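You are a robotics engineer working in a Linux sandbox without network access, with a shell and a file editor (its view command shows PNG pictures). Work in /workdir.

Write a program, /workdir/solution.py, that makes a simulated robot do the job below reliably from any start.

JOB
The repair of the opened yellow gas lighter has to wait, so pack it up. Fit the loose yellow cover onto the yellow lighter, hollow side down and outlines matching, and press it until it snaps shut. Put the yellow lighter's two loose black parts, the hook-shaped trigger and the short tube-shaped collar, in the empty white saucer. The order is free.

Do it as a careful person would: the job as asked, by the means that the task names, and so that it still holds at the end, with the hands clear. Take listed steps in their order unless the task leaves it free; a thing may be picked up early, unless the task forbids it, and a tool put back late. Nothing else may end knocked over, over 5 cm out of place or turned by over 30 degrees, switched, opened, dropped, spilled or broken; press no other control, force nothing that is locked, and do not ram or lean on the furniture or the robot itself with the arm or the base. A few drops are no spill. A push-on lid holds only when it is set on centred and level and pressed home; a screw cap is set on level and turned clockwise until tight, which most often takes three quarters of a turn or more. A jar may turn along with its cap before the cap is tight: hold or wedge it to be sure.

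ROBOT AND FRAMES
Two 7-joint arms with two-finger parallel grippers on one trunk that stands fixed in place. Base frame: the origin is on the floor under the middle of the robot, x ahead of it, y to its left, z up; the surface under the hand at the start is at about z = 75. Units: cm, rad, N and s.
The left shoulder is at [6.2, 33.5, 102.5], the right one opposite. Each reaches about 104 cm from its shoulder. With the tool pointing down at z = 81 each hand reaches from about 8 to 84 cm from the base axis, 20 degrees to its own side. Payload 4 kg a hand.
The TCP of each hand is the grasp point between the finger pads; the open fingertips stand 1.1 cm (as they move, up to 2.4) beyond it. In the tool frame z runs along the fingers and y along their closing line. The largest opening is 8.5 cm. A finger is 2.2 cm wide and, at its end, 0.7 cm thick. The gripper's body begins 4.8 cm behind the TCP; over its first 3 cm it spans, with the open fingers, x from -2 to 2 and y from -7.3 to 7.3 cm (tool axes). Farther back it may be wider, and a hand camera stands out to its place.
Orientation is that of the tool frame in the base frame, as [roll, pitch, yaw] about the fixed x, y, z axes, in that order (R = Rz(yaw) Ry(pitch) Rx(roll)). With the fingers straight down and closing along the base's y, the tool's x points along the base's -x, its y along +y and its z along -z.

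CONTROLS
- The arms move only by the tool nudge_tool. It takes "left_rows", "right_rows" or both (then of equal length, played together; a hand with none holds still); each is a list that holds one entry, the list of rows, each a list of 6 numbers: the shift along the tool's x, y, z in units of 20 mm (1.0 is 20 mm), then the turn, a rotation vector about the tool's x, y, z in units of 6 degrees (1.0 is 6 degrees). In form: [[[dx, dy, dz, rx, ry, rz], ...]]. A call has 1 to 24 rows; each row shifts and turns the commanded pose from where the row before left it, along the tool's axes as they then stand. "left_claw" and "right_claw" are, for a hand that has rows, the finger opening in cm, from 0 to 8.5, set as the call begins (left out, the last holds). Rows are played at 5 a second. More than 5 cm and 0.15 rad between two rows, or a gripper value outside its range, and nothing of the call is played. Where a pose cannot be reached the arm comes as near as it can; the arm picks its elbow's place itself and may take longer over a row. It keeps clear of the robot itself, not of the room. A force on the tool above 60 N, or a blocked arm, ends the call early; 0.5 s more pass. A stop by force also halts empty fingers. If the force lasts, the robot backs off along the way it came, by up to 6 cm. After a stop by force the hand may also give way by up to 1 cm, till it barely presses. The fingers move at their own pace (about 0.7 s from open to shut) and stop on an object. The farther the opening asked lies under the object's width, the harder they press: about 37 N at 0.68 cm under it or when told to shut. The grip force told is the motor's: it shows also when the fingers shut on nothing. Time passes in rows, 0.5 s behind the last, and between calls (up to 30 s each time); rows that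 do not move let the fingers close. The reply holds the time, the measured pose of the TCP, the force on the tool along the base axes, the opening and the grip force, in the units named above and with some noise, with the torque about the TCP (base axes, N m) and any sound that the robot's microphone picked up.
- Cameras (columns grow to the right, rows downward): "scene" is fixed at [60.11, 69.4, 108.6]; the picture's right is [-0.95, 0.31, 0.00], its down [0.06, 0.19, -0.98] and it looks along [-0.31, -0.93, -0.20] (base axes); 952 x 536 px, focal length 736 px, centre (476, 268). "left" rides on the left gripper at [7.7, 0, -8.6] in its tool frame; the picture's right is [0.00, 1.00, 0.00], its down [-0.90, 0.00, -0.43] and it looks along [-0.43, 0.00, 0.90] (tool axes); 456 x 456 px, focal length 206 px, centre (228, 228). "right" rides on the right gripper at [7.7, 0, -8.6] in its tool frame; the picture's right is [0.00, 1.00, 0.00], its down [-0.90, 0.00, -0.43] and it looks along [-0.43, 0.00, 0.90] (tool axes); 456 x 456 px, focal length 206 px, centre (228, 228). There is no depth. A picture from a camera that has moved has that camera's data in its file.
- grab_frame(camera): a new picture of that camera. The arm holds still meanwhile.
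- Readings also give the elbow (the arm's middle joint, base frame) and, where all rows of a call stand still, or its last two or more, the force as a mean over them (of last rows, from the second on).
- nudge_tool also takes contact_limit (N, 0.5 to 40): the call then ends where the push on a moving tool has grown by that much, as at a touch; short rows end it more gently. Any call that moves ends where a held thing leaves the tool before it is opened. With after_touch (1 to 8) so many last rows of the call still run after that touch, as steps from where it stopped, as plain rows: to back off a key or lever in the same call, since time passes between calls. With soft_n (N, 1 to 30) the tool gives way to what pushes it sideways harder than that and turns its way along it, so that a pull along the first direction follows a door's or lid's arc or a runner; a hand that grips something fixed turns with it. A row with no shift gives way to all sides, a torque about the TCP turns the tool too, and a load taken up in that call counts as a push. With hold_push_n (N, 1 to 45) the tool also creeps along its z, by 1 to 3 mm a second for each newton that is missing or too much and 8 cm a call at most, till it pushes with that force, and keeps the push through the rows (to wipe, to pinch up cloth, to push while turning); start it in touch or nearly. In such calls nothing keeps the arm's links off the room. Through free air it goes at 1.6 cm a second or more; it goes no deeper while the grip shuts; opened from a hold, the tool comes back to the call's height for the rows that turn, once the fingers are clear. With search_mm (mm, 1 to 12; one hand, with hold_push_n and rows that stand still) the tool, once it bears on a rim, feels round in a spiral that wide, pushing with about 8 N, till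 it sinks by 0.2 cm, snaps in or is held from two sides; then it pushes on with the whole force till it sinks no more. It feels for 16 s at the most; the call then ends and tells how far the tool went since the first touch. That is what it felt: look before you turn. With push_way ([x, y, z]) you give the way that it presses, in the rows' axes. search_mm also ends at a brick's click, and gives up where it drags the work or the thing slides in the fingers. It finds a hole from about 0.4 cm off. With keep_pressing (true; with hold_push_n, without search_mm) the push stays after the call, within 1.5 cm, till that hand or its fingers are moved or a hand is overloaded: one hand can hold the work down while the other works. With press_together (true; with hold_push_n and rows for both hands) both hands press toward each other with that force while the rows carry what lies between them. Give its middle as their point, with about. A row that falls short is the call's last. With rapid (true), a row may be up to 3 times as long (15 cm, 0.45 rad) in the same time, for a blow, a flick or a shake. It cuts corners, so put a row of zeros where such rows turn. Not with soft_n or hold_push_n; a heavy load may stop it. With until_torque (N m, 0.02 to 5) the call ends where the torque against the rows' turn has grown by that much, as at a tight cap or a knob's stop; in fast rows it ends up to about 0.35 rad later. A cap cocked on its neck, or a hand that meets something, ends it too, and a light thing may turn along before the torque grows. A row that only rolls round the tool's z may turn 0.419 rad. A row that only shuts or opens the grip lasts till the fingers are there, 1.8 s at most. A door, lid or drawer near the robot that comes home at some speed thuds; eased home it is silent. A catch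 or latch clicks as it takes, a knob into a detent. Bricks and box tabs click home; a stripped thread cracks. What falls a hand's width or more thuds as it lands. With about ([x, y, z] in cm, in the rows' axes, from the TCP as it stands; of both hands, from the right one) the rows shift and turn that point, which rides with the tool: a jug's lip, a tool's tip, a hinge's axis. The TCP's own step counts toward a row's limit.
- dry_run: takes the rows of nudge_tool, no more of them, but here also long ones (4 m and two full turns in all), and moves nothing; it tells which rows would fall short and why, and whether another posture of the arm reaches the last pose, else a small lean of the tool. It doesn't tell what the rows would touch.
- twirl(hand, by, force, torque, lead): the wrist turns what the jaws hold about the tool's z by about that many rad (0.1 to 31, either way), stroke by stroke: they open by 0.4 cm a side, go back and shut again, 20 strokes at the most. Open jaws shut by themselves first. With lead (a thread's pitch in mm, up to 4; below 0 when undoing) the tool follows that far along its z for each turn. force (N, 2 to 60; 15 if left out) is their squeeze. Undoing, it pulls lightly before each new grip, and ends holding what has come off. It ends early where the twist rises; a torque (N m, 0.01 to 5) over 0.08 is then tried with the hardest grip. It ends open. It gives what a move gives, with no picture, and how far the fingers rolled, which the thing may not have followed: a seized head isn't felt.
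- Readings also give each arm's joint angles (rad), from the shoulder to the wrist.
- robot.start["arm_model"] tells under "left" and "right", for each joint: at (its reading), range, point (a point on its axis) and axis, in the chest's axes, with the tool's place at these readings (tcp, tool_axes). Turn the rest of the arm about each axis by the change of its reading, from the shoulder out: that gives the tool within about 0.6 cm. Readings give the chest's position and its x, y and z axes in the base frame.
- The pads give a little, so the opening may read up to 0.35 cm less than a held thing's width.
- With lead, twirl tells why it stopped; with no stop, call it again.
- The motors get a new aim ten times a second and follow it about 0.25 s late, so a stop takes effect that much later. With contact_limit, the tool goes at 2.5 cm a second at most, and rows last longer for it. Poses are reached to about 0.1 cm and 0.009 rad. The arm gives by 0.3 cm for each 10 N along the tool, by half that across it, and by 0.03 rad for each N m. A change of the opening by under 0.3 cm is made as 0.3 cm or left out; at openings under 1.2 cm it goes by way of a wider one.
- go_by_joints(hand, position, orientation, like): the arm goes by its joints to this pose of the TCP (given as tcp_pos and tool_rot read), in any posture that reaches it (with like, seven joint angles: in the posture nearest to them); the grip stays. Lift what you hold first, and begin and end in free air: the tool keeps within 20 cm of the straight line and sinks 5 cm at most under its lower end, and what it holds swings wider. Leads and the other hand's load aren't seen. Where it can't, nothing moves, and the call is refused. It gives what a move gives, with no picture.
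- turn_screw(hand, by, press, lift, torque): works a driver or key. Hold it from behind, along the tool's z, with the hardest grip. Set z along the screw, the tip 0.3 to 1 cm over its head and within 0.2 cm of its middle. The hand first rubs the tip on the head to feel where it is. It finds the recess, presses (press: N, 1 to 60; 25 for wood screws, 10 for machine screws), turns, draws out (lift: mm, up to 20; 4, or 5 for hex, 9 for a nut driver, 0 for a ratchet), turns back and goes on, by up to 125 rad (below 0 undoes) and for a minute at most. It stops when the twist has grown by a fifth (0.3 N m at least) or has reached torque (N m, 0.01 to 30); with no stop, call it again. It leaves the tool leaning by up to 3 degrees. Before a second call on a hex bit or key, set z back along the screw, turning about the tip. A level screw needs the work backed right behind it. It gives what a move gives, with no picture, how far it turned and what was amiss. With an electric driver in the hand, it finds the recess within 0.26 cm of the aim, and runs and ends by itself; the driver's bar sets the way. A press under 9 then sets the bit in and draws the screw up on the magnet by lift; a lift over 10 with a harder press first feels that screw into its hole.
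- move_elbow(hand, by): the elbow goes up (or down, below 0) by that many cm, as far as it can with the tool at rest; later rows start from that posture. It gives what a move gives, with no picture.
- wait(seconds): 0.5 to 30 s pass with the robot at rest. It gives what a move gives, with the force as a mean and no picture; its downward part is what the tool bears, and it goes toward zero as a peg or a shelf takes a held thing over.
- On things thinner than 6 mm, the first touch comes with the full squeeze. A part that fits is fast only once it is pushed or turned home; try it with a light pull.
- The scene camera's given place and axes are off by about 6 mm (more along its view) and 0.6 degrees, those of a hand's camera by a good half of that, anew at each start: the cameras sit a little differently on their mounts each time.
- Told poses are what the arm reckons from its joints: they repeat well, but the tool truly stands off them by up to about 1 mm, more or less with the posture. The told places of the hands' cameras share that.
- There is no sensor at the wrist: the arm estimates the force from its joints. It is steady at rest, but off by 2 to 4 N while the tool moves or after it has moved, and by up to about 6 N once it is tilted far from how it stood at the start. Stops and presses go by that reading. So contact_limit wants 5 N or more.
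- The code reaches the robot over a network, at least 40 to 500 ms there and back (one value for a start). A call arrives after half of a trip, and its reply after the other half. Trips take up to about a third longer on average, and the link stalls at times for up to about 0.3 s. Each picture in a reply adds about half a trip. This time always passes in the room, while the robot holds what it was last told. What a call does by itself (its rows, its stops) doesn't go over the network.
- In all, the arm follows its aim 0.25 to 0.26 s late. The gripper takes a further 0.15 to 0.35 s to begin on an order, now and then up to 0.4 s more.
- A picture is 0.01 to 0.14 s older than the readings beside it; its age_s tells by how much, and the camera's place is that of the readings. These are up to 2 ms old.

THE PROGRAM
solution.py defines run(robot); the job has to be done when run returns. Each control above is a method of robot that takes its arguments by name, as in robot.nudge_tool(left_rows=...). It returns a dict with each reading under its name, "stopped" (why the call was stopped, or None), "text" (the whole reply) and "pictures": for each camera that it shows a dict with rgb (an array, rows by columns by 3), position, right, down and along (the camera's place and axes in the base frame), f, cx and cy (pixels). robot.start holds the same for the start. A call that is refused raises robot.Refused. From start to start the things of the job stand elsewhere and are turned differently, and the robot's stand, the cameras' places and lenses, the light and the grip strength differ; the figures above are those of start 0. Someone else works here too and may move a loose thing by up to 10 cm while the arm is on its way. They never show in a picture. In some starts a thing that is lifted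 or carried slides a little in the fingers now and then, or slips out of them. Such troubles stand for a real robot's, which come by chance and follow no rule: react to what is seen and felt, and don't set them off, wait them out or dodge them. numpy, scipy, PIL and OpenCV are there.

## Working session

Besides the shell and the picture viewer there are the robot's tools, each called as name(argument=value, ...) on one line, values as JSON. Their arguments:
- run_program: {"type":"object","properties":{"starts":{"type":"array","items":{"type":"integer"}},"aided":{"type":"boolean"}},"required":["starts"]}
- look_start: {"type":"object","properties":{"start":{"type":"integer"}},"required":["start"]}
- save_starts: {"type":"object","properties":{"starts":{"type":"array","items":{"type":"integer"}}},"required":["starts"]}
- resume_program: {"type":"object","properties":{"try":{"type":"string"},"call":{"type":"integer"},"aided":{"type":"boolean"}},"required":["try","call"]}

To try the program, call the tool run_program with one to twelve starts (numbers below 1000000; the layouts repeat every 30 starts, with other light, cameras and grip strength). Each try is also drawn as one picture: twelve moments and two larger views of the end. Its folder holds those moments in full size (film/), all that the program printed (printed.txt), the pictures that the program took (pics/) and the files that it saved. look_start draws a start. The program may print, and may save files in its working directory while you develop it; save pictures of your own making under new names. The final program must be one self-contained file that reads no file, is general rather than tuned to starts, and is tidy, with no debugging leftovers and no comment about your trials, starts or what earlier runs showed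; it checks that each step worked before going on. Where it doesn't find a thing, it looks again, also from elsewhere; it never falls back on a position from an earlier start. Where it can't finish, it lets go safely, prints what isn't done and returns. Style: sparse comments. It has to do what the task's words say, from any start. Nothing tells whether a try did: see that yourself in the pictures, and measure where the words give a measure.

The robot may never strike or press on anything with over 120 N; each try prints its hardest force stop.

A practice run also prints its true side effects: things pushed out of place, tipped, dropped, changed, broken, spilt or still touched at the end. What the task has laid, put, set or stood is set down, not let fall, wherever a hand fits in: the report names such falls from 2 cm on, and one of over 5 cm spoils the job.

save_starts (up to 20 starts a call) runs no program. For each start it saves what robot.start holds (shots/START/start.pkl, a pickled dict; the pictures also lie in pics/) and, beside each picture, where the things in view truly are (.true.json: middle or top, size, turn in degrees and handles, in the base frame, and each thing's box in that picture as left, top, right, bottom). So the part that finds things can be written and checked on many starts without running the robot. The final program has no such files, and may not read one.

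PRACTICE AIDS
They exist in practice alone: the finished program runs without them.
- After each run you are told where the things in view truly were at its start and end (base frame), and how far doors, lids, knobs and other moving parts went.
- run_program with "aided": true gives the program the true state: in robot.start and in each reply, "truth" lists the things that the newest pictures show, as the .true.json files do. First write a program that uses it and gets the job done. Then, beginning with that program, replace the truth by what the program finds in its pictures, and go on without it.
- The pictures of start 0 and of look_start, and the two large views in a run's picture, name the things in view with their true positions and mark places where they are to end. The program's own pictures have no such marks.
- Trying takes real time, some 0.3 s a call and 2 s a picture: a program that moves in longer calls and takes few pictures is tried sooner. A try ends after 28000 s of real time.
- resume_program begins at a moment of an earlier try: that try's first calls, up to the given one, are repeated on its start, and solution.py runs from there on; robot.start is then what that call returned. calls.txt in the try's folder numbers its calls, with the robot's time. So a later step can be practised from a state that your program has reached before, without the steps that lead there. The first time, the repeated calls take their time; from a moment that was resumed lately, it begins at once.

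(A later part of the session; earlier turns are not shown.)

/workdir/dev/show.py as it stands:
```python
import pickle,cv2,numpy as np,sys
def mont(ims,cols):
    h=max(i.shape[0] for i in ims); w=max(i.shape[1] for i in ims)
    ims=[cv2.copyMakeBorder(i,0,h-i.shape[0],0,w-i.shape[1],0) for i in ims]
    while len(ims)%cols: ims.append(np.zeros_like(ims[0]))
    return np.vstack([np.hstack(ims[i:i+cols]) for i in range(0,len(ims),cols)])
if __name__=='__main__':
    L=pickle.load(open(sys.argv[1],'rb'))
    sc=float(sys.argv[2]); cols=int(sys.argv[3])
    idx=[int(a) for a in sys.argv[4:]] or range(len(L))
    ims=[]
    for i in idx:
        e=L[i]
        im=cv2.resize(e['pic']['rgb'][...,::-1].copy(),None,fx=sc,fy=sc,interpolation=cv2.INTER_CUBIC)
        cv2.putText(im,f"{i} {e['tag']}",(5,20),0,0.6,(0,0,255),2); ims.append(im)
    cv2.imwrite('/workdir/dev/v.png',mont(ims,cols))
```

run_program(starts=[0,1,2,5], aided=true)

```text
start 0: the program ran to its end; ended at 63 s after 34 calls; force stops 0; side effects: none; picture: runs/007_start0/film.png
truly, at the start (base frame, cm): gas lighter middle [38.1, -4.5, 75.7], turned 0.0 degrees; lighter trigger middle [35.8, -18.5, 75.4], turned -128.0 degrees; parts saucer middle [38.7, -46.5, 76.0], turned -93.0 degrees; lighter collar middle [69.0, -16.6, 75.9], turned -174.0 degrees; ignition wire middle [35.5, -4.2, 76.1]; yellow lighter igniter button middle [32.7, -3.9, 75.9], slid to -0.0 (shut 0.0, open 0.4); gas hose middle [34.8, -4.5, 75.6]; lighter cover middle [37.5, 8.7, 75.5], turned -90.0 degrees; can cap middle [75.0, -58.0, 91.1], turned 110.0 degrees; nozzle insulator middle [58.7, -10.5, 75.4], turned -62.0 degrees; candle snuffer middle [53.6, -66.6, 76.6], turned -78.0 degrees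; lace mat middle [65.0, -5.0, 75.0], its own corners [[52.6, 12.3, 75.0], [52.6, -22.3, 75.0], [77.4, -22.3, 75.0], [77.4, 12.3, 75.0]], 100% lying open; butane can middle [75.0, -58.0, 82.8], turned 110.0 degrees; tape roll middle [62.2, 19.5, 76.3], turned -70.0 degrees; small screwdriver middle [62.5, -15.7, 75.8], turned 51.0 degrees; sponge middle [63.0, -71.0, 76.6]
truly, at the end (base frame, cm): gas lighter middle [38.6, -5.1, 75.7], turned -6.0 degrees; lighter trigger middle [35.8, -18.5, 75.4], turned -128.0 degrees; parts saucer middle [38.7, -46.5, 76.0], turned -93.0 degrees; lighter collar middle [69.0, -16.6, 75.9], turned -174.0 degrees; lighter cover middle [33.0, -4.5, 76.4], turned -6.0 degrees; yellow lighter igniter button middle [33.3, -3.9, 75.9], slid to -0.0 (shut 0.0, open 0.4); ignition wire middle [36.1, -4.5, 76.1]; gas hose middle [35.3, -4.8, 75.6]; nozzle insulator middle [58.7, -10.5, 75.4], turned -62.0 degrees; small screwdriver middle [62.5, -15.7, 75.8], turned 51.0 degrees; lace mat middle [65.0, -5.0, 75.0], its own corners [[52.6, 12.3, 75.0], [52.6, -22.3, 75.0], [77.4, -22.3, 75.0], [77.4, 12.3, 75.0]], 100% lying open; can cap middle [75.0, -58.0, 91.1], turned 110.0 degrees; candle snuffer middle [53.6, -66.6, 76.6], turned -78.0 degrees; butane can middle [75.0, -58.0, 82.8], turned 110.0 degrees; spare slide catch middle [76.0, -2.6, 75.3], turned 16.0 degrees
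truly, parts that move: yellow lighter igniter button slides from 0 (shut) to 4 (open) mm: -0 at the start, -0 to -0 on the way, -0 at the end; tweezer arm turns from 0 (shut) to 4 (open) degrees: -0 at the start, -0 to -0 on the way, -0 at the end
off 0.40 0.00 0.0 true [0.35 0.11] 0.0 touch 1.00 press 0.78 None tilt 2 [0.3, 0.1, 1.0] 4.2
off 0.30 0.00 0.0 true [0.35 0.01] 0.0 touch 0.84 press 0.82 None tilt 1 [-0.4, -0.9, 3.0] 4.2
off 0.22 0.00 0.0 true [0.34 0.03] 0.0 touch 0.79 press 0.76 None tilt 1 [0.1, -0.5, 0.3] 4.2
off 0.15 0.00 0.0 true [0.02 0.01] 0.0 touch 0.82 press 0.67 snap tilt 0 [0.8, 0.2, 0.6] 4.2

start 1: the program ran to its end; ended at 78 s after 50 calls; force stops 0; side effects: none; picture: runs/007_start1/film.png
truly, at the start (base frame, cm): gas lighter middle [43.1, 0.5, 75.7], turned 0.0 degrees; lighter trigger middle [36.4, -16.8, 75.4], turned 41.0 degrees; parts saucer middle [39.4, -34.7, 76.0], turned 80.0 degrees; lighter collar middle [74.0, -11.6, 75.9], turned -174.0 degrees; yellow lighter gas lever middle [36.6, 0.1, 76.1], slid to -0.0 (shut 0.0, open 0.4); yellow lighter igniter button middle [37.7, 1.1, 75.9], slid to -0.0 (shut 0.0, open 0.4); ignition wire middle [40.5, 0.8, 76.1]; yellow lighter flame lever middle [35.7, -1.2, 75.9], turned to 0.0 degrees (shut -14.0, open 14.0); gas hose middle [39.8, 0.5, 75.6]; lighter cover middle [42.5, 13.7, 75.5], turned -90.0 degrees; small screwdriver middle [67.5, -10.7, 75.8], turned 51.0 degrees; nozzle insulator middle [63.7, -5.5, 75.4], turned -62.0 degrees; can cap middle [80.0, -53.0, 91.1], turned 110.0 degrees; lace mat middle [70.0, 0.0, 75.0], its own corners [[57.6, 17.3, 75.0], [57.6, -17.4, 75.0], [82.4, -17.4, 75.0], [82.4, 17.3, 75.0]], 100% lying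 open
truly, at the end (base frame, cm): gas lighter middle [43.4, -0.1, 75.7], turned -8.0 degrees; lighter trigger middle [36.4, -16.8, 75.4], turned 41.0 degrees; parts saucer middle [39.4, -34.7, 76.0], turned 80.0 degrees; lighter collar middle [74.0, -11.6, 75.9], turned -174.0 degrees; lighter cover middle [37.4, 0.9, 76.4], turned -8.0 degrees; yellow lighter gas lever middle [36.9, 0.5, 76.1], slid to -0.0 (shut 0.0, open 0.4); yellow lighter igniter button middle [38.1, 1.3, 75.9], slid to -0.0 (shut 0.0, open 0.4); gas hose middle [40.0, 0.4, 75.6]; ignition wire middle [40.8, 0.6, 75.9]; nozzle insulator middle [63.7, -5.5, 75.4], turned -62.0 degrees; small screwdriver middle [67.5, -10.7, 75.8], turned 51.0 degrees; lace mat middle [70.0, 0.0, 75.0], its own corners [[57.6, 17.3, 75.0], [57.6, -17.4, 75.0], [82.4, -17.4, 75.0], [82.4, 17.3, 75.0]], 100% lying open; candle snuffer middle [58.6, -61.7, 76.6], turned -78.0 degrees; can cap middle [80.0, -53.0, 91.1], turned 110.0 degrees; butane can middle [80.0, -53.0, 82.8], turned 110.0 degrees; spare slide catch middle [81.0, 2.4, 75.3], turned 16.0 degrees
truly, parts that move: yellow lighter gas lever slides from 0 (shut) to 4 (open) mm: -0 at the start, -0 to -0 on the way, -0 at the end; yellow lighter igniter button slides from 0 (shut) to 4 (open) mm: -0 at the start, -0 to -0 on the way, -0 at the end; yellow lighter flame lever turns from -14 (shut) to 14 (open) degrees: 0 at the start, 0 to 0 on the way, 0 at the end; tweezer arm turns from 0 (shut) to 4 (open) degrees: -0 at the start, -0 to -0 on the way, -0 at the end
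off -0.40 0.00 0.0 true [-0.45 -0.21] -1.0 touch 1.24 press 1.09 None tilt 4 [-1.7, 0.9, -1.6] 4.2
off -0.30 0.00 0.0 true [-0.36  0.09] -4.0 touch 1.29 press 0.68 None tilt 10 [-2.0, 1.6, -0.6] 4.2
off -0.22 0.00 0.0 true [-0.47  0.07] -5.0 touch 0.81 press 0.73 None tilt 11 [-2.2, 1.1, 0.9] 4.2
off -0.15 0.00 0.0 true [-0.27  0.09] -5.0 touch 0.72 press 0.70 None tilt 12 [-1.8, 1.1, 1.7] 4.2
off -0.08 0.00 0.0 true [-0.26 -0.12] -4.0 touch 0.74 press 0.73 None tilt 12 [-1.7, 0.8, 1.3] 4.2
off 0.00 0.00 0.0 true [-0.27 -0.12] -4.0 touch 0.72 press 0.87 None tilt 11 [-1.7, 1.7, 4.1] 4.2

start 2: the program ran to its end; ended at 53 s after 34 calls; force stops 0; side effects: none; picture: runs/007_start2/film.png
truly, at the start (base frame, cm): gas lighter middle [38.1, 5.5, 75.7], turned 0.0 degrees; lighter trigger middle [24.5, -11.2, 75.4], turned -25.0 degrees; parts saucer middle [39.4, -30.6, 76.0], turned -164.0 degrees; lighter collar middle [69.0, -6.6, 75.9], turned -174.0 degrees; lighter cover middle [37.5, 18.7, 75.5], turned -90.0 degrees; tape roll middle [62.2, 29.5, 76.3], turned -70.0 degrees; lace mat middle [65.0, 5.0, 75.0], its own corners [[52.6, 22.3, 75.0], [52.6, -12.4, 75.0], [77.4, -12.4, 75.0], [77.4, 22.3, 75.0]], 100% lying open; nozzle insulator middle [58.7, -0.5, 75.4], turned -62.0 degrees; ignition wire middle [35.5, 5.8, 76.1]; gas hose middle [34.8, 5.5, 75.6]; yellow lighter igniter button middle [32.7, 6.1, 75.9], slid to -0.0 (shut 0.0, open 0.4); yellow lighter gas lever middle [31.6, 5.1, 76.1], slid to -0.0 (shut 0.0, open 0.4); yellow lighter flame lever middle [30.7, 3.8, 75.9], turned to 0.0 degrees (shut -14.0, open 14.0); small screwdriver middle [62.5, -5.7, 75.8], turned 51.0 degrees; case screw middle [71.6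, 0.4, 75.2], turned -117.0 degrees; spare slide catch middle [76.0, 7.4, 75.3], turned 16.0 degrees
truly, at the end (base frame, cm): gas lighter middle [38.1, 5.7, 75.7], turned 3.0 degrees; lighter trigger middle [24.5, -11.2, 75.4], turned -25.0 degrees; parts saucer middle [39.4, -30.6, 76.0], turned -164.0 degrees; lighter collar middle [69.0, -6.6, 75.9], turned -174.0 degrees; lighter cover middle [32.4, 5.4, 76.4], turned 3.0 degrees; yellow lighter igniter button middle [32.7, 6.0, 75.9], slid to -0.0 (shut 0.0, open 0.4); ignition wire middle [35.5, 5.8, 76.1]; gas hose middle [34.8, 5.5, 75.6]; nozzle insulator middle [58.7, -0.5, 75.4], turned -62.0 degrees; small screwdriver middle [62.5, -5.7, 75.8], turned 51.0 degrees; lace mat middle [65.0, 5.0, 75.0], its own corners [[52.6, 22.3, 75.0], [52.6, -12.4, 75.0], [77.4, -12.4, 75.0], [77.4, 22.3, 75.0]], 100% lying open; can cap middle [75.0, -48.0, 91.1], turned 110.0 degrees; candle snuffer middle [53.6, -56.7, 76.6], turned -78.0 degrees; tape roll middle [62.2, 29.5, 76.3], turned -70.0 degrees; butane can middle [75.0, -48.0, 82.8], turned 110.0 degrees; case screw middle [71.6, 0.4, 75.2], turned -117.0 degrees
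truly, parts that move: yellow lighter igniter button slides from 0 (shut) to 4 (open) mm: -0 at the start, -0 to -0 on the way, -0 at the end; yellow lighter gas lever slides from 0 (shut) to 4 (open) mm: -0 at the start, -0 to -0 on the way, -0 at the end; yellow lighter flame lever turns from -14 (shut) to 14 (open) degrees: 0 at the start, 0 to 0 on the way, 0 at the end; tweezer arm turns from 0 (shut) to 4 (open) degrees: -0 at the start, -0 to -0 on the way, -0 at the end
off 0.00 0.00 4.6 true [-0.05 -0.2 ] 4.0 touch 1.41 press 0.75 None tilt 2 [-0.6, 1.6, 1.7] 4.22
off 0.00 0.00 3.4 true [-0.25 -0.1 ] 2.0 touch 0.74 press 0.73 None tilt 1 [-1.2, 4.1, 3.6] 4.22
off 0.00 0.00 2.5 true [-0.35  0.11] -1.0 touch 0.76 press 0.72 None tilt 4 [-0.9, 2.3, 4.4] 4.22
off 0.00 0.00 1.7 true [-0.15  0.1 ] -1.0 touch 0.78 press 0.67 snap tilt 3 [-1.0, 0.0, 0.8] 4.22

start 5: the program ran to its end; ended at 71 s after 51 calls; force stops 0; side effects: none; picture: runs/007_start5/film.png
truly, at the start (base frame, cm): gas lighter middle [43.1, 5.5, 75.7], turned 0.0 degrees; lighter trigger middle [39.4, -7.7, 75.4], turned 110.0 degrees; parts saucer middle [40.0, -40.4, 76.0], turned 164.0 degrees; lighter collar middle [74.0, -6.6, 75.9], turned -174.0 degrees; lighter cover middle [42.5, 18.7, 75.5], turned -90.0 degrees; ignition wire middle [40.5, 5.8, 76.1]; gas hose middle [39.8, 5.5, 75.6]; yellow lighter igniter button middle [37.7, 6.1, 75.9], slid to -0.0 (shut 0.0, open 0.4); yellow lighter gas lever middle [36.6, 5.1, 76.1], slid to -0.0 (shut 0.0, open 0.4); yellow lighter flame lever middle [35.7, 3.8, 75.9], turned to 0.0 degrees (shut -14.0, open 14.0); tape roll middle [67.2, 29.5, 76.3], turned -70.0 degrees; lace mat middle [70.0, 5.0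, 75.0], its own corners [[57.6, 22.3, 75.0], [57.6, -12.4, 75.0], [82.4, -12.4, 75.0], [82.4, 22.3, 75.0]], 100% lying open; small screwdriver middle [67.5, -5.7, 75.8], turned 51.0 degrees; tweezers middle [60.5, 42.6, 75.4], turned -8.0 degrees; tweezer arm middle [60.0, 43.1, 75.4], turned to -0.0 degrees (shut 0.0, open 4.0); spare slide catch middle [81.0, 7.4, 75.3], turned 16.0 degrees
truly, at the end (base frame, cm): gas lighter middle [43.1, 5.5, 75.7], turned 0.0 degrees; lighter trigger middle [39.4, -7.7, 75.4], turned 110.0 degrees; parts saucer middle [40.0, -40.4, 76.0], turned 164.0 degrees; lighter collar middle [74.0, -6.6, 75.9], turned -174.0 degrees; yellow lighter igniter button middle [37.7, 6.2, 75.9], slid to -0.0 (shut 0.0, open 0.4); ignition wire middle [40.5, 5.8, 76.1]; gas hose middle [39.8, 5.5, 75.6]; lighter cover middle [42.1, 18.2, 75.5], turned -96.0 degrees; small screwdriver middle [67.5, -5.7, 75.8], turned 51.0 degrees; lace mat middle [70.0, 5.0, 75.0], its own corners [[57.6, 22.3, 75.0], [57.6, -12.4, 75.0], [82.4, -12.4, 75.0], [82.4, 22.3, 75.0]], 100% lying open; candle snuffer middle [58.6, -56.7, 76.6], turned -78.0 degrees; tape roll middle [67.2, 29.5, 76.3], turned -70.0 degrees; can cap middle [80.0, -48.0, 91.1], turned 110.0 degrees; sponge middle [68.0, -61.0, 76.6]; butane can middle [80.0, -48.0, 82.8], turned 110.0 degrees; tweezers middle [60.5, 42.6, 75.4], turned -8.0 degrees
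truly, parts that move: yellow lighter igniter button slides from 0 (shut) to 4 (open) mm: -0 at the start, -0 to -0 on the way, -0 at the end; yellow lighter gas lever slides from 0 (shut) to 4 (open) mm: -0 at the start, -0 to -0 on the way, -0 at the end; yellow lighter flame lever turns from -14 (shut) to 14 (open) degrees: 0 at the start, 0 to 0 on the way, 0 at the end; tweezer arm turns from 0 (shut) to 4 (open) degrees: -0 at the start, -0 to -0 on the way, -0 at the end
off 0.00 0.00 -4.6 true [ 4.65 12.7 ] -96.0 touch 1.46 press 1.45 None tilt 0 [-0.3, 2.1, 2.0] 0.0
off 0.00 0.00 -3.4 true [ 4.65 12.7 ] -96.0 touch 1.43 press 1.42 None tilt 0 [0.1, 1.2, 3.5] 0.0
off 0.00 0.00 -2.5 true [ 4.65 12.7 ] -96.0 touch 1.43 press 1.41 None tilt 0 [-0.8, 2.1, 3.9] 0.0
off 0.00 0.00 -1.7 true [ 4.65 12.7 ] -96.0 touch 1.44 press 1.42 None tilt 0 [0.4, 3.5, 3.4] 0.0
off 0.00 0.00 -0.9 true [ 4.65 12.7 ] -96.0 touch 1.45 press 1.43 None tilt 0 [0.0, 1.9, 2.3] 0.0
off 0.00 0.00 0.0 true [ 4.65 12.7 ] -96.0 touch 1.43 press 1.41 None tilt 0 [-0.5, 2.0, 3.4] 0.0
```

```bash
cd /workdir; cat > dev/lib1.py <<'E'
import numpy as np, pickle, cv2
from scipy.spatial.transform import Rotation as Rot
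DOWN=np.diag([-1.,1.,-1.])
def turn(v): return Rot.from_rotvec(v).as_matrix()
def wrap(a): return (a+np.pi)%(2*np.pi)-np.pi
def tool_axes(yaw,lean=(0,0)):
    return turn([lean[0],lean[1],0])@turn([0,0,yaw])@DOWN
def yaw_lean(R):
    z=-R[:,2]; ax=np.cross([0,0,1],z); s=np.linalg.norm(ax)
    lean=ax*(np.arctan2(s,z[2])/s if s>1e-9 else 1)
    M=turn(-lean)@R@DOWN
    return np.arctan2(M[1,0],M[0,0]),lean[:2]
class Arm:
    def __init__(s,bot,side):
        s.bot,s.side=bot,side; s.sign=1 if side=='left' else -1
        s.shoulder=np.array([6.2,33.5*s.sign,102.5]); s.aim=s.pose()
    def get(s,k): return s.bot.last[s.side+'_'+k]
    def pose(s): return np.array(s.get('tcp_pos'),float),Rot.from_euler('xyz',s.get('tool_rot')).as_matrix()
    def bearing(s,p): return np.arctan2(p[1]-s.shoulder[1],p[0]-s.shoulder[0])
    def twist(s,p,yaw): return wrap(yaw-s.bearing(p)-np.pi)
    def rows(s,p,R,step,turnstep=0.13):
        p0,R0=s.aim; y0,l0=yaw_lean(R0); y1,l1=yaw_lean(R)
        j=-s.sign*s.get('joint angles')[6]
        t0=j+wrap(s.twist(p0,y0)-j)
        dy=s.twist(p,y1)-t0+s.bearing(p)-s.bearing(p0)
        if abs(wrap(y1-y0))<0.05 and np.linalg.norm(p-p0)<15: dy=wrap(y1-y0)
        n=int(max(1,np.ceil(np.linalg.norm(p-p0)/step),np.ceil(np.hypot(dy,np.linalg.norm(l1-l0))/turnstep)))
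        out=[]; Ri=R0
        for i in range(1,n+1):
            Rn=tool_axes(y0+dy*i/n,l0+(l1-l0)*i/n)
            out.append([*map(float,Ri.T@(p-p0)/n/2),*map(float,Rot.from_matrix(Ri.T@Rn).as_rotvec()/np.radians(6))]); Ri=Rn
        return out
    def move(s,p=None,R=None,claw=None,step=4.0,still=0,**kw):
        p=s.aim[0] if p is None else np.array(p,float); R=s.aim[1] if R is None else R
        rows=s.rows(p,R,step)+[[0.]*6]*still
        for i in range(0,len(rows),24):
            a={s.side+'_rows':[rows[i:i+24]]}
            if claw is not None: a[s.side+'_claw']=claw
            s.bot.last=r=s.bot.r.nudge_tool(**a,**kw)
            if r['stopped']: break
        q,Q=s.pose(); s.aim=(p,R)
        if r['stopped'] or np.linalg.norm(q-p)>0.4:
            s.aim=(q,Q)
            if not r['stopped']: print('short',s.side,p.round(1),(q-p).round(2),[l[:200] for l in r['text'].split('\n') if not l.startswith(('left','right','chest','time','truth'))])
        return r
    def snap(s,tag):
        r=s.bot.r.grab_frame(camera=s.side); pic=r['pictures'][s.side]
        s.bot.log.append(dict(tag=tag,hand=s.side,pic=pic,truth=r.get('truth'),last={k:v for k,v in s.bot.last.items() if k not in('pictures','truth')}))
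        return pic
class Bot:
    def __init__(s,robot):
        s.r=robot; s.last=robot.start; s.log=[]
        s.left,s.right=Arm(s,'left'),Arm(s,'right')
    def save(s): pickle.dump(s.log,open('log.pkl','wb'))
def at(c,yaw,x,y,z):
    return np.array([c[0]+x*np.cos(yaw)-y*np.sin(yaw),c[1]+x*np.sin(yaw)+y*np.cos(yaw),z])
E
cp dev/lib1.py solution.py; cat >> solution.py <<'E'

def run(robot):
    b=Bot(robot); L,Rt=b.left,b.right
    T={t['name']:t for t in robot.start['truth']}
    c=np.array(T['lighter cover']['centre']); l=np.array(T['gas lighter']['centre'])
    cy=np.radians(T['lighter cover']['yaw']); ly=np.radians(T['gas lighter']['yaw'])
    l=at(l,ly,-5.65,0,0)
    def ring(arm,c,tag,spec):
        for tw,z,off in spec:
            yaw=arm.bearing(c)+np.pi+tw
            arm.move(at(c,yaw,off,0,z),tool_axes(yaw)); arm.snap(tag)
    spec=[(-2.4,80,4),(-1.6,85,0),(-0.8,79,2),(0,82,6),(0.8,79,0),(1.6,81,5),(2.4,84,-1)]
    Rt.move([35,-42,100],tool_axes(np.pi))
    L.move([c[0],c[1],90],tool_axes(np.pi/2))
    ring(L,c,'cover',spec)
    L.move(at(c,cy,-1,0,79),tool_axes(cy+np.pi)); L.snap('cover')
    L.move(at(c,cy,0,0,79),tool_axes(cy+1.5*np.pi)); L.snap('cover')
    L.move([l[0],l[1],85],tool_axes(np.pi))
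    ring(L,l,'lighter',spec[::-1])
    L.move(at(l,ly,-1,0,80),tool_axes(ly+np.pi)); L.snap('lighter')
    L.move([35,42,100],tool_axes(np.pi))
    Rt.move([l[0],l[1],90],tool_axes(np.pi))
    ring(Rt,l,'lighter',spec)
    t=np.array(T['lighter trigger']['centre'])
    Rt.move([t[0],t[1],85],tool_axes(np.pi))
    ring(Rt,t,'trigger',[(2,78.2,7),(0.5,78.2,6),(-1,78.2,7),(-2.4,78.2,3)])
    k=np.array(T['lighter collar']['centre'])
    Rt.move([50,k[1],90],tool_axes(np.pi))
    Rt.move([k[0],k[1],81],tool_axes(np.pi,(0,-0.44))); Rt.snap('collar')
    Rt.move([k[0],k[1]-2,81],tool_axes(-np.pi/2,(0,-0.44))); Rt.snap('collar')
    Rt.move([55,-20,105],tool_axes(np.pi,(0,-0.3))); Rt.snap('survey')
    s=np.array(T['parts saucer']['centre'])
    Rt.move([s[0],s[1],105],tool_axes(np.pi)); Rt.snap('survey')
    Rt.move([s[0]-3,s[1],84]); Rt.snap('saucer')
    r=robot.dry_run(right_rows=[[[20,0,0,0,0,0],[10,0,0,0,0,0]]]); b.log[0]['dry']=r
    b.save()
E
```

```text
(no output)
```

run_program(starts=[1,4,5,12,16,28], aided=true)

```text
start 1: the program ran to its end; ended at 125 s after 78 calls; force stops 0; side effects: none; picture: runs/008_start1/film.png
truly, at the start (base frame, cm): gas lighter middle [43.1, 0.5, 75.7], turned 0.0 degrees; lighter trigger middle [36.4, -16.8, 75.4], turned 41.0 degrees; parts saucer middle [39.4, -34.7, 76.0], turned 80.0 degrees; lighter collar middle [74.0, -11.6, 75.9], turned -174.0 degrees; yellow lighter gas lever middle [36.6, 0.1, 76.1], slid to -0.0 (shut 0.0, open 0.4); yellow lighter igniter button middle [37.7, 1.1, 75.9], slid to -0.0 (shut 0.0, open 0.4); ignition wire middle [40.5, 0.8, 76.1]; yellow lighter flame lever middle [35.7, -1.2, 75.9], turned to 0.0 degrees (shut -14.0, open 14.0); gas hose middle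 [39.8, 0.5, 75.6]; lighter cover middle [42.5, 13.7, 75.5], turned -90.0 degrees; small screwdriver middle [67.5, -10.7, 75.8], turned 51.0 degrees; nozzle insulator middle [63.7, -5.5, 75.4], turned -62.0 degrees; can cap middle [80.0, -53.0, 91.1], turned 110.0 degrees; lace mat middle [70.0, 0.0, 75.0], its own corners [[57.6, 17.3, 75.0], [57.6, -17.4, 75.0], [82.4, -17.4, 75.0], [82.4, 17.3, 75.0]], 100% lying open
truly, at the end (base frame, cm): gas lighter middle [43.1, 0.5, 75.7], turned 0.0 degrees; lighter trigger middle [36.4, -16.8, 75.4], turned 41.0 degrees; parts saucer middle [39.4, -34.7, 76.0], turned 80.0 degrees; lighter collar middle [74.0, -11.6, 75.9], turned -174.0 degrees; yellow lighter flame lever middle [35.7, -1.2, 75.9], turned to 0.0 degrees (shut -14.0, open 14.0); yellow lighter gas lever middle [36.6, 0.1, 76.1], slid to -0.0 (shut 0.0, open 0.4); gas hose middle [39.8, 0.5, 75.6]; ignition wire middle [40.5, 0.8, 76.1]; yellow lighter igniter button middle [37.7, 1.1, 75.9], slid to -0.0 (shut 0.0, open 0.4); small screwdriver middle [67.5, -10.7, 75.8], turned 51.0 degrees; candle snuffer middle [58.6, -61.7, 76.6], turned -78.0 degrees; lighter cover middle [42.5, 13.7, 75.5], turned -90.0 degrees; nozzle insulator middle [63.7, -5.5, 75.4], turned -62.0 degrees
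truly, parts that move: yellow lighter gas lever slides from 0 (shut) to 4 (open) mm: -0 at the start, -0 to -0 on the way, -0 at the end; yellow lighter igniter button slides from 0 (shut) to 4 (open) mm: -0 at the start, -0 to -0 on the way, -0 at the end; yellow lighter flame lever turns from -14 (shut) to 14 (open) degrees: 0 at the start, 0 to 0 on the way, 0 at the end; tweezer arm turns from 0 (shut) to 4 (open) degrees: -0 at the start, -0 to -0 on the way, -0 at the end

start 4: the program ran to its end; ended at 137 s after 79 calls; force stops 0; side effects: none; picture: runs/008_start4/film.png
truly, at the start (base frame, cm): gas lighter middle [38.1, 0.5, 75.7], turned 0.0 degrees; lighter trigger middle [28.1, -27.2, 75.4], turned 154.0 degrees; parts saucer middle [31.4, -46.0, 76.0], turned 32.0 degrees; lighter collar middle [69.0, -11.6, 75.9], turned -174.0 degrees; ignition wire middle [35.5, 0.8, 76.1]; gas hose middle [34.8, 0.5, 75.6]; yellow lighter gas lever middle [31.6, 0.1, 76.1], slid to -0.0 (shut 0.0, open 0.4); yellow lighter flame lever middle [30.7, -1.2, 75.9], turned to 0.0 degrees (shut -14.0, open 14.0); lighter cover middle [37.5, 13.7, 75.5], turned -90.0 degrees; nozzle insulator middle [58.7, -5.5, 75.4], turned -62.0 degrees; small screwdriver middle [62.5, -10.7, 75.8], turned 51.0 degrees; can cap middle [75.0, -53.0, 91.1], turned 110.0 degrees; lace mat middle [65.0, 0.0, 75.0], its own corners [[52.6, 17.3, 75.0], [52.6, -17.4, 75.0], [77.4, -17.4, 75.0], [77.4, 17.3, 75.0]], 100% lying open; spare screw middle [61.5, 16.4, 75.2], turned -133.0 degrees; candle snuffer middle [53.6, -61.7, 76.6], turned -78.0 degrees
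truly, at the end (base frame, cm): gas lighter middle [38.1, 0.5, 75.7], turned 0.0 degrees; lighter trigger middle [28.1, -27.2, 75.4], turned 154.0 degrees; parts saucer middle [31.4, -46.0, 76.0], turned 32.0 degrees; lighter collar middle [69.0, -11.6, 75.9], turned -174.0 degrees; candle snuffer middle [53.6, -61.7, 76.6], turned -78.0 degrees; lighter cover middle [37.5, 13.7, 75.5], turned -90.0 degrees; tape roll middle [62.2, 24.5, 76.3], turned -70.0 degrees; sponge middle [63.0, -66.0, 76.6]; tape strip middle [66.6, 30.4, 75.3], turned -82.0 degrees; tape tile middle [68.5, 32.5, 75.1], turned -82.0 degrees; spare screw middle [61.5, 16.4, 75.2], turned -133.0 degrees
truly, parts that move: yellow lighter gas lever slides from 0 (shut) to 4 (open) mm: -0 at the start, -0 to -0 on the way, -0 at the end; yellow lighter flame lever turns from -14 (shut) to 14 (open) degrees: 0 at the start, 0 to 0 on the way, 0 at the end; tweezer arm turns from 0 (shut) to 4 (open) degrees: -0 at the start, -0 to -0 on the way, -0 at the end; yellow lighter igniter button slides from 0 (shut) to 4 (open) mm: -0 at the start, -0 to -0 on the way, -0 at the end
short right [ 23.8 -31.4  78.2] [ 4.57 -0.48  0.05] []
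short right [ 22.8 -22.6  78.2] [ 5.23 -8.51  0.06] []

start 5: the program ran to its end; ended at 126 s after 78 calls; force stops 0; side effects: none; picture: runs/008_start5/film.png
truly, at the start (base frame, cm): gas lighter middle [43.1, 5.5, 75.7], turned 0.0 degrees; lighter trigger middle [39.4, -7.7, 75.4], turned 110.0 degrees; parts saucer middle [40.0, -40.4, 76.0], turned 164.0 degrees; lighter collar middle [74.0, -6.6, 75.9], turned -174.0 degrees; lighter cover middle [42.5, 18.7, 75.5], turned -90.0 degrees; ignition wire middle [40.5, 5.8, 76.1]; gas hose middle [39.8, 5.5, 75.6]; yellow lighter igniter button middle [37.7, 6.1, 75.9], slid to -0.0 (shut 0.0, open 0.4); yellow lighter gas lever middle [36.6, 5.1, 76.1], slid to -0.0 (shut 0.0, open 0.4); yellow lighter flame lever middle [35.7, 3.8, 75.9], turned to 0.0 degrees (shut -14.0, open 14.0); tape roll middle [67.2, 29.5, 76.3], turned -70.0 degrees; lace mat middle [70.0, 5.0, 75.0], its own corners [[57.6, 22.3, 75.0], [57.6, -12.4, 75.0], [82.4, -12.4, 75.0], [82.4, 22.3, 75.0]], 100% lying open; small screwdriver middle [67.5, -5.7, 75.8], turned 51.0 degrees; tweezers middle [60.5, 42.6, 75.4], turned -8.0 degrees; tweezer arm middle [60.0, 43.1, 75.4], turned to -0.0 degrees (shut 0.0, open 4.0); spare slide catch middle [81.0, 7.4, 75.3], turned 16.0 degrees
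truly, at the end (base frame, cm): gas lighter middle [43.1, 5.5, 75.7], turned 0.0 degrees; lighter trigger middle [39.4, -7.7, 75.4], turned 110.0 degrees; parts saucer middle [40.0, -40.4, 76.0], turned 164.0 degrees; lighter collar middle [74.0, -6.6, 75.9], turned -174.0 degrees; candle snuffer middle [58.6, -56.7, 76.6], turned -78.0 degrees; lighter cover middle [42.5, 18.7, 75.5], turned -90.0 degrees; tweezers middle [60.5, 42.6, 75.4], turned -8.0 degrees; pliers middle [59.8, 51.2, 75.8], turned -22.0 degrees; sponge middle [68.0, -61.0, 76.6]; yellow lighter igniter button middle [37.7, 6.1, 75.9], slid to -0.0 (shut 0.0, open 0.4); small screwdriver middle [67.5, -5.7, 75.8], turned 51.0 degrees; butane can middle [80.0, -48.0, 82.8], turned 110.0 degrees; ignition wire middle [40.5, 5.8, 76.1]; yellow lighter gas lever middle [36.6, 5.1, 76.1], slid to -0.0 (shut 0.0, open 0.4); gas hose middle [39.8, 5.5, 75.6]; yellow lighter flame lever middle [35.7, 3.8, 75.9], turned to 0.0 degrees (shut -14.0, open 14.0)
truly, parts that move: yellow lighter igniter button slides from 0 (shut) to 4 (open) mm: -0 at the start, -0 to -0 on the way, -0 at the end; yellow lighter gas lever slides from 0 (shut) to 4 (open) mm: -0 at the start, -0 to -0 on the way, -0 at the end; yellow lighter flame lever turns from -14 (shut) to 14 (open) degrees: 0 at the start, 0 to 0 on the way, 0 at the end; tweezer arm turns from 0 (shut) to 4 (open) degrees: -0 at the start, -0 to -0 on the way, -0 at the end

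start 12: the program ran to its end; ended at 126 s after 78 calls; force stops 0; side effects: none; picture: runs/008_start12/film.png
truly, at the start (base frame, cm): gas lighter middle [43.1, 5.5, 75.7], turned 0.0 degrees; lighter trigger middle [47.5, -2.1, 75.4], turned -102.0 degrees; parts saucer middle [50.2, -28.3, 76.0], turned 4.0 degrees; lighter collar middle [74.0, -6.6, 75.9], turned -174.0 degrees; lighter cover middle [42.5, 18.7, 75.5], turned -90.0 degrees; ignition wire middle [40.5, 5.8, 76.1]; tape roll middle [67.2, 29.5, 76.3], turned -70.0 degrees; gas hose middle [39.8, 5.5, 75.6]; yellow lighter igniter button middle [37.7, 6.1, 75.9], slid to -0.0 (shut 0.0, open 0.4); yellow lighter gas lever middle [36.6, 5.1, 76.1], slid to -0.0 (shut 0.0, open 0.4); yellow lighter flame lever middle [35.7, 3.8, 75.9], turned to 0.0 degrees (shut -14.0, open 14.0); tweezers middle [60.5, 42.6, 75.4], turned -8.0 degrees; tweezer arm middle [60.0, 43.1, 75.4], turned to -0.0 degrees (shut 0.0, open 4.0); nozzle insulator middle [63.7, -0.5, 75.4], turned -62.0 degrees; lace mat middle [70.0, 5.0, 75.0], its own corners [[57.6, 22.3, 75.0], [57.6, -12.4, 75.0], [82.4, -12.4, 75.0], [82.4, 22.3, 75.0]], 100% lying open; tape tile middle [73.5, 37.5, 75.1], turned -82.0 degrees
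truly, at the end (base frame, cm): gas lighter middle [43.1, 5.5, 75.7], turned 0.0 degrees; lighter trigger middle [47.5, -2.1, 75.4], turned -102.0 degrees; parts saucer middle [50.2, -28.3, 76.0], turned 4.0 degrees; lighter collar middle [74.0, -6.6, 75.9], turned -174.0 degrees; small screwdriver middle [67.5, -5.7, 75.8], turned 51.0 degrees; nozzle insulator middle [63.7, -0.5, 75.4], turned -62.0 degrees; lighter cover middle [42.5, 18.7, 75.5], turned -90.0 degrees; tweezers middle [60.5, 42.6, 75.4], turned -8.0 degrees; pliers middle [59.8, 51.2, 75.8], turned -22.0 degrees; tweezer arm middle [60.0, 43.1, 75.4], turned to -0.0 degrees (shut 0.0, open 4.0); yellow lighter flame lever middle [35.7, 3.8, 75.9], turned to 0.0 degrees (shut -14.0, open 14.0); gas hose middle [39.8, 5.5, 75.6]; ignition wire middle [40.5, 5.8, 76.1]; yellow lighter gas lever middle [36.6, 5.1, 76.1], slid to -0.0 (shut 0.0, open 0.4); yellow lighter igniter button middle [37.7, 6.1, 75.9], slid to -0.0 (shut 0.0, open 0.4); butane can middle [80.0, -48.0, 82.8], turned 110.0 degrees
truly, parts that move: yellow lighter igniter button slides from 0 (shut) to 4 (open) mm: -0 at the start, -0 to -0 on the way, -0 at the end; yellow lighter gas lever slides from 0 (shut) to 4 (open) mm: -0 at the start, -0 to -0 on the way, -0 at the end; yellow lighter flame lever turns from -14 (shut) to 14 (open) degrees: 0 at the start, 0 to 0 on the way, 0 at the end; tweezer arm turns from 0 (shut) to 4 (open) degrees: -0 at the start, -0 to -0 on the way, -0 at the end

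start 16: the program ran to its end; ended at 147 s after 78 calls; force stops 0; side effects: none; picture: runs/008_start16/film.png
truly, at the start (base frame, cm): gas lighter middle [43.1, -4.5, 75.7], turned 0.0 degrees; lighter trigger middle [31.6, -10.6, 75.4], turned -72.0 degrees; parts saucer middle [38.5, -33.9, 76.0], turned -94.0 degrees; lighter collar middle [74.0, -16.6, 75.9], turned -174.0 degrees; lighter cover middle [42.5, 8.7, 75.5], turned -90.0 degrees; tape roll middle [67.2, 19.5, 76.3], turned -70.0 degrees; ignition wire middle [40.5, -4.2, 76.1]; gas hose middle [39.8, -4.5, 75.6]; yellow lighter igniter button middle [37.7, -3.9, 75.9], slid to -0.0 (shut 0.0, open 0.4); tweezers middle [60.5, 32.6, 75.4], turned -8.0 degrees; yellow lighter gas lever middle [36.6, -4.9, 76.1], slid to -0.0 (shut 0.0, open 0.4); tweezer arm middle [60.0, 33.1, 75.4], turned to -0.0 degrees (shut 0.0, open 4.0); lace mat middle [70.0, -5.0, 75.0], its own corners [[57.6, 12.3, 75.0], [57.6, -22.4, 75.0], [82.4, -22.4, 75.0], [82.4, 12.3, 75.0]], 100% lying open; yellow lighter flame lever middle [35.7, -6.2, 75.9], turned to 0.0 degrees (shut -14.0, open 14.0); nozzle insulator middle [63.7, -10.5, 75.4], turned -62.0 degrees; tape tile middle [73.5, 27.5, 75.1], turned -82.0 degrees
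truly, at the end (base frame, cm): gas lighter middle [43.1, -4.5, 75.7], turned 0.0 degrees; lighter trigger middle [33.1, -18.7, 75.4], turned -50.0 degrees; parts saucer middle [38.5, -33.9, 76.0], turned -94.0 degrees; lighter collar middle [74.0, -16.6, 75.9], turned -174.0 degrees; yellow lighter flame lever middle [35.7, -6.2, 75.9], turned to 0.0 degrees (shut -14.0, open 14.0); yellow lighter gas lever middle [36.6, -4.9, 76.1], slid to -0.0 (shut 0.0, open 0.4); gas hose middle [39.8, -4.5, 75.6]; ignition wire middle [40.5, -4.2, 76.1]; yellow lighter igniter button middle [37.7, -3.9, 75.9], slid to -0.0 (shut 0.0, open 0.4); pliers middle [59.8, 41.2, 75.8], turned -22.0 degrees; small screwdriver middle [67.5, -15.7, 75.8], turned 51.0 degrees; tweezers middle [60.5, 32.6, 75.4], turned -8.0 degrees; tweezer arm middle [60.0, 33.1, 75.4], turned to -0.0 degrees (shut 0.0, open 4.0); nozzle insulator middle [63.7, -10.5, 75.4], turned -62.0 degrees; magnifying glass middle [62.0, 61.0, 75.9], turned -65.0 degrees; lighter cover middle [42.5, 8.7, 75.5], turned -90.0 degrees
truly, parts that move: yellow lighter igniter button slides from 0 (shut) to 4 (open) mm: -0 at the start, -0 to -0 on the way, -0 at the end; yellow lighter gas lever slides from 0 (shut) to 4 (open) mm: -0 at the start, -0 to -0 on the way, -0 at the end; tweezer arm turns from 0 (shut) to 4 (open) degrees: -0 at the start, -0 to -0 on the way, -0 at the end; yellow lighter flame lever turns from -14 (shut) to 14 (open) degrees: 0 at the start, 0 to 0 on the way, 0 at the end

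start 28: the program ran to its end; ended at 133 s after 78 calls; force stops 0; side effects: none; picture: runs/008_start28/film.png
truly, at the start (base frame, cm): gas lighter middle [43.1, 5.5, 75.7], turned 0.0 degrees; lighter trigger middle [45.3, -3.4, 75.4], turned 88.0 degrees; parts saucer middle [36.9, -33.1, 76.0], turned 20.0 degrees; lighter collar middle [74.0, -6.6, 75.9], turned -174.0 degrees; lighter cover middle [42.5, 18.7, 75.5], turned -90.0 degrees; ignition wire middle [40.5, 5.8, 76.1]; gas hose middle [39.8, 5.5, 75.6]; yellow lighter igniter button middle [37.7, 6.1, 75.9], slid to -0.0 (shut 0.0, open 0.4); yellow lighter gas lever middle [36.6, 5.1, 76.1], slid to -0.0 (shut 0.0, open 0.4); nozzle insulator middle [63.7, -0.5, 75.4], turned -62.0 degrees; yellow lighter flame lever middle [35.7, 3.8, 75.9], turned to 0.0 degrees (shut -14.0, open 14.0); lace mat middle [70.0, 5.0, 75.0], its own corners [[57.6, 22.3, 75.0], [57.6, -12.4, 75.0], [82.4, -12.4, 75.0], [82.4, 22.3, 75.0]], 100% lying open; tape roll middle [67.2, 29.5, 76.3], turned -70.0 degrees; small screwdriver middle [67.5, -5.7, 75.8], turned 51.0 degrees; case screw middle [76.6, 0.4, 75.2], turned -117.0 degrees; spare slide catch middle [81.0, 7.4, 75.3], turned 16.0 degrees
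truly, at the end (base frame, cm): gas lighter middle [43.1, 5.5, 75.7], turned 0.0 degrees; lighter trigger middle [45.3, -3.4, 75.4], turned 88.0 degrees; parts saucer middle [36.9, -33.1, 76.0], turned 20.0 degrees; lighter collar middle [74.0, -6.6, 75.9], turned -174.0 degrees; lighter cover middle [42.5, 18.7, 75.5], turned -90.0 degrees; candle snuffer middle [58.6, -56.7, 76.6], turned -78.0 degrees; yellow lighter flame lever middle [35.7, 3.8, 75.9], turned to 0.0 degrees (shut -14.0, open 14.0); yellow lighter gas lever middle [36.6, 5.1, 76.1], slid to -0.0 (shut 0.0, open 0.4); gas hose middle [39.8, 5.5, 75.6]; ignition wire middle [40.5, 5.8, 76.1]; yellow lighter igniter button middle [37.7, 6.1, 75.9], slid to -0.0 (shut 0.0, open 0.4); small screwdriver middle [67.5, -5.7, 75.8], turned 51.0 degrees; tape roll middle [67.2, 29.5, 76.3], turned -70.0 degrees; nozzle insulator middle [63.7, -0.5, 75.4], turned -62.0 degrees
truly, parts that move: yellow lighter igniter button slides from 0 (shut) to 4 (open) mm: -0 at the start, -0 to -0 on the way, -0 at the end; yellow lighter gas lever slides from 0 (shut) to 4 (open) mm: -0 at the start, -0 to -0 on the way, -0 at the end; yellow lighter flame lever turns from -14 (shut) to 14 (open) degrees: 0 at the start, 0 to 0 on the way, 0 at the end; tweezer arm turns from 0 (shut) to 4 (open) degrees: -0 at the start, -0 to -0 on the way, -0 at the end
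```

```bash
cd /workdir; python3 -c "
import pickle
L=pickle.load(open('runs/008_start28/log.pkl','rb'))
print(L[0]['dry']); print([(i,e['tag']) for i,e in enumerate(L)])
for e in L[-5:]: print(e['last']['right_joint angles'],e['last']['right_elbow'])
"; python3 dev/show.py runs/008_start28/log.pkl 0.9 4 7 8 16 24 25 26 27 28 29 30 31 32
```

```text
{'stopped': None, 'text': 'right hand would fall short: row 2 (row 2: joint 4 at its end (1 is at the shoulder); short by 15.6 cm and 0.0 rad; no clear posture reaches the last pose from here)', 'right hand would fall short': 'row 2 (row 2: joint 4 at its end (1 is at the shoulder); short by 15.6 cm and 0.0 rad; no clear posture reaches the last pose from here)', 'truth': [{'name': 'gas lighter', 'centre': [43.1, 5.5, 75.7], 'size': [27.0, 4.4, 1.5], 'yaw': 0.0, 'tilt': 0, 'foot_top_z': [75.0, 76.5]}, {'name': 'lighter trigger', 'centre': [45.3, -3.4, 75.4], 'size': [2.8, 4.5, 0.8], 'yaw': 88.0, 'tilt': 0, 'foot_top_z': [75.0, 75.8]}, {'name': 'parts saucer', 'centre': [36.9, -33.1, 76.0], 'size': [15.0, 14.8, 2.0], 'yaw': 20.0, 'tilt': 0, 'foot_top_z': [75.0, 77.0]}, {'name': 'lighter collar', 'centre': [74.0, -6.6, 75.9], 'size': [3.2, 1.9, 1.6], 'yaw': -174.0, 'tilt': 180, 'foot_top_z': [75.1, 76.7]}, {'name': 'lighter cover', 'centre': [42.5, 18.7, 75.5], 'size': [15.7, 4.4, 0.9], 'yaw': -90.0, 'tilt': 0, 'foot_top_z': [75.0, 75.9]}, {'name': 'candle snuffer', 'centre': [58.6, -56.7, 76.6], 'size': [18.5, 2.9, 3.2], 'yaw': -78.0, 'tilt': 0, 'foot_top_z': [75.0, 78.2]}, {'name': 'yellow lighter flame lever', 'centre': [35.7, 3.8, 75.9], 'moves': 'turns', 'axis': [1.0, 0.0, 0.0], 'pivot': [35.7, 4.6, 75.9], 'now': 0.0, 'shut_open': [-14.0, 14.0]}, {'name': 'yellow lighter gas lever', 'centre': [36.6, 5.1, 76.1], 'moves':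 'slides', 'axis': [-1.0, 0.0, 0.0], 'now': -0.0, 'shut_open': [0.0, 0.4]}, {'name': 'gas hose', 'centre': [39.8, 5.5, 75.6], 'corners': [[43.4, 5.1, 75.9], [43.4, 5.1, 75.9], [35.9, 4.6, 75.9], [35.9, 4.6, 75.9]], 'top_z': 76.0}, {'name': 'ignition wire', 'centre': [40.5, 5.8, 76.1], 'corners': [[43.4, 4.8, 76.1], [41.5, 6.6, 76.0], [37.6, 4.5, 76.1], [37.6, 4.5, 76.1]], 'top_z': 76.2}, {'name': 'yellow lighter igniter button', 'centre': [37.7, 6.1, 75.9], 'moves': 'slides', 'axis': [-1.0, 0.0, 0.0], 'now': -0.0, 'shut_open': [0.0, 0.4]}, {'name': 'small screwdriver', 'centre': [67.5, -5.7, 75.8], 'size': [13.4, 1.5, 1.8], 'yaw': 51.0, 'tilt': 30, 'foot_top_z': [74.7, 77.0]}, {'name': 'tape roll', 'centre': [67.2, 29.5, 76.3], 'size': [9.0, 9.0, 2.4], 'yaw': -70.0, 'tilt': 1, 'foot_top_z': [75.0, 77.5]}, {'name': 'nozzle insulator', 'centre': [63.7, -0.5, 75.4], 'size': [0.7, 0.6, 0.7], 'yaw': -62.0, 'tilt': 0, 'foot_top_z': [75.1, 75.7]}], 'pictures': {}}
[(0, 'cover'), (1, 'cover'), (2, 'cover'), (3, 'cover'), (4, 'cover'), (5, 'cover'), (6, 'cover'), (7, 'cover'), (8, 'cover'), (9, 'lighter'), (10, 'lighter'), (11, 'lighter'), (12, 'lighter'), (13, 'lighter'), (14, 'lighter'), (15, 'lighter'), (16, 'lighter'), (17, 'lighter'), (18, 'lighter'), (19, 'lighter'), (20, 'lighter'), (21, 'lighter'), (22, 'lighter'), (23, 'lighter'), (24, 'trigger'), (25, 'trigger'), (26, 'trigger'), (27, 'trigger'), (28, 'collar'), (29, 'collar'), (30, 'survey'), (31, 'survey'), (32, 'saucer')]
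[0.311, 0.997, -0.288, 1.168, 0.677, 0.693, -0.883] [39.7, -22.71, 125.47]
[0.148, 1.035, -0.578, 1.215, 1.009, 0.775, 0.527] [41.71, -28.32, 124.29]
[-0.082, 0.328, -0.538, 1.546, 0.325, 1.047, -0.529] [19.2, -34.69, 142.4]
[-0.447, 0.035, -0.45, 1.817, 0.017, 1.29, -0.007] [6.81, -34.1, 144.5]
[-0.342, 0.351, -0.415, 2.314, 0.284, 0.52, -0.295] [19.22, -38.28, 142.12]
```

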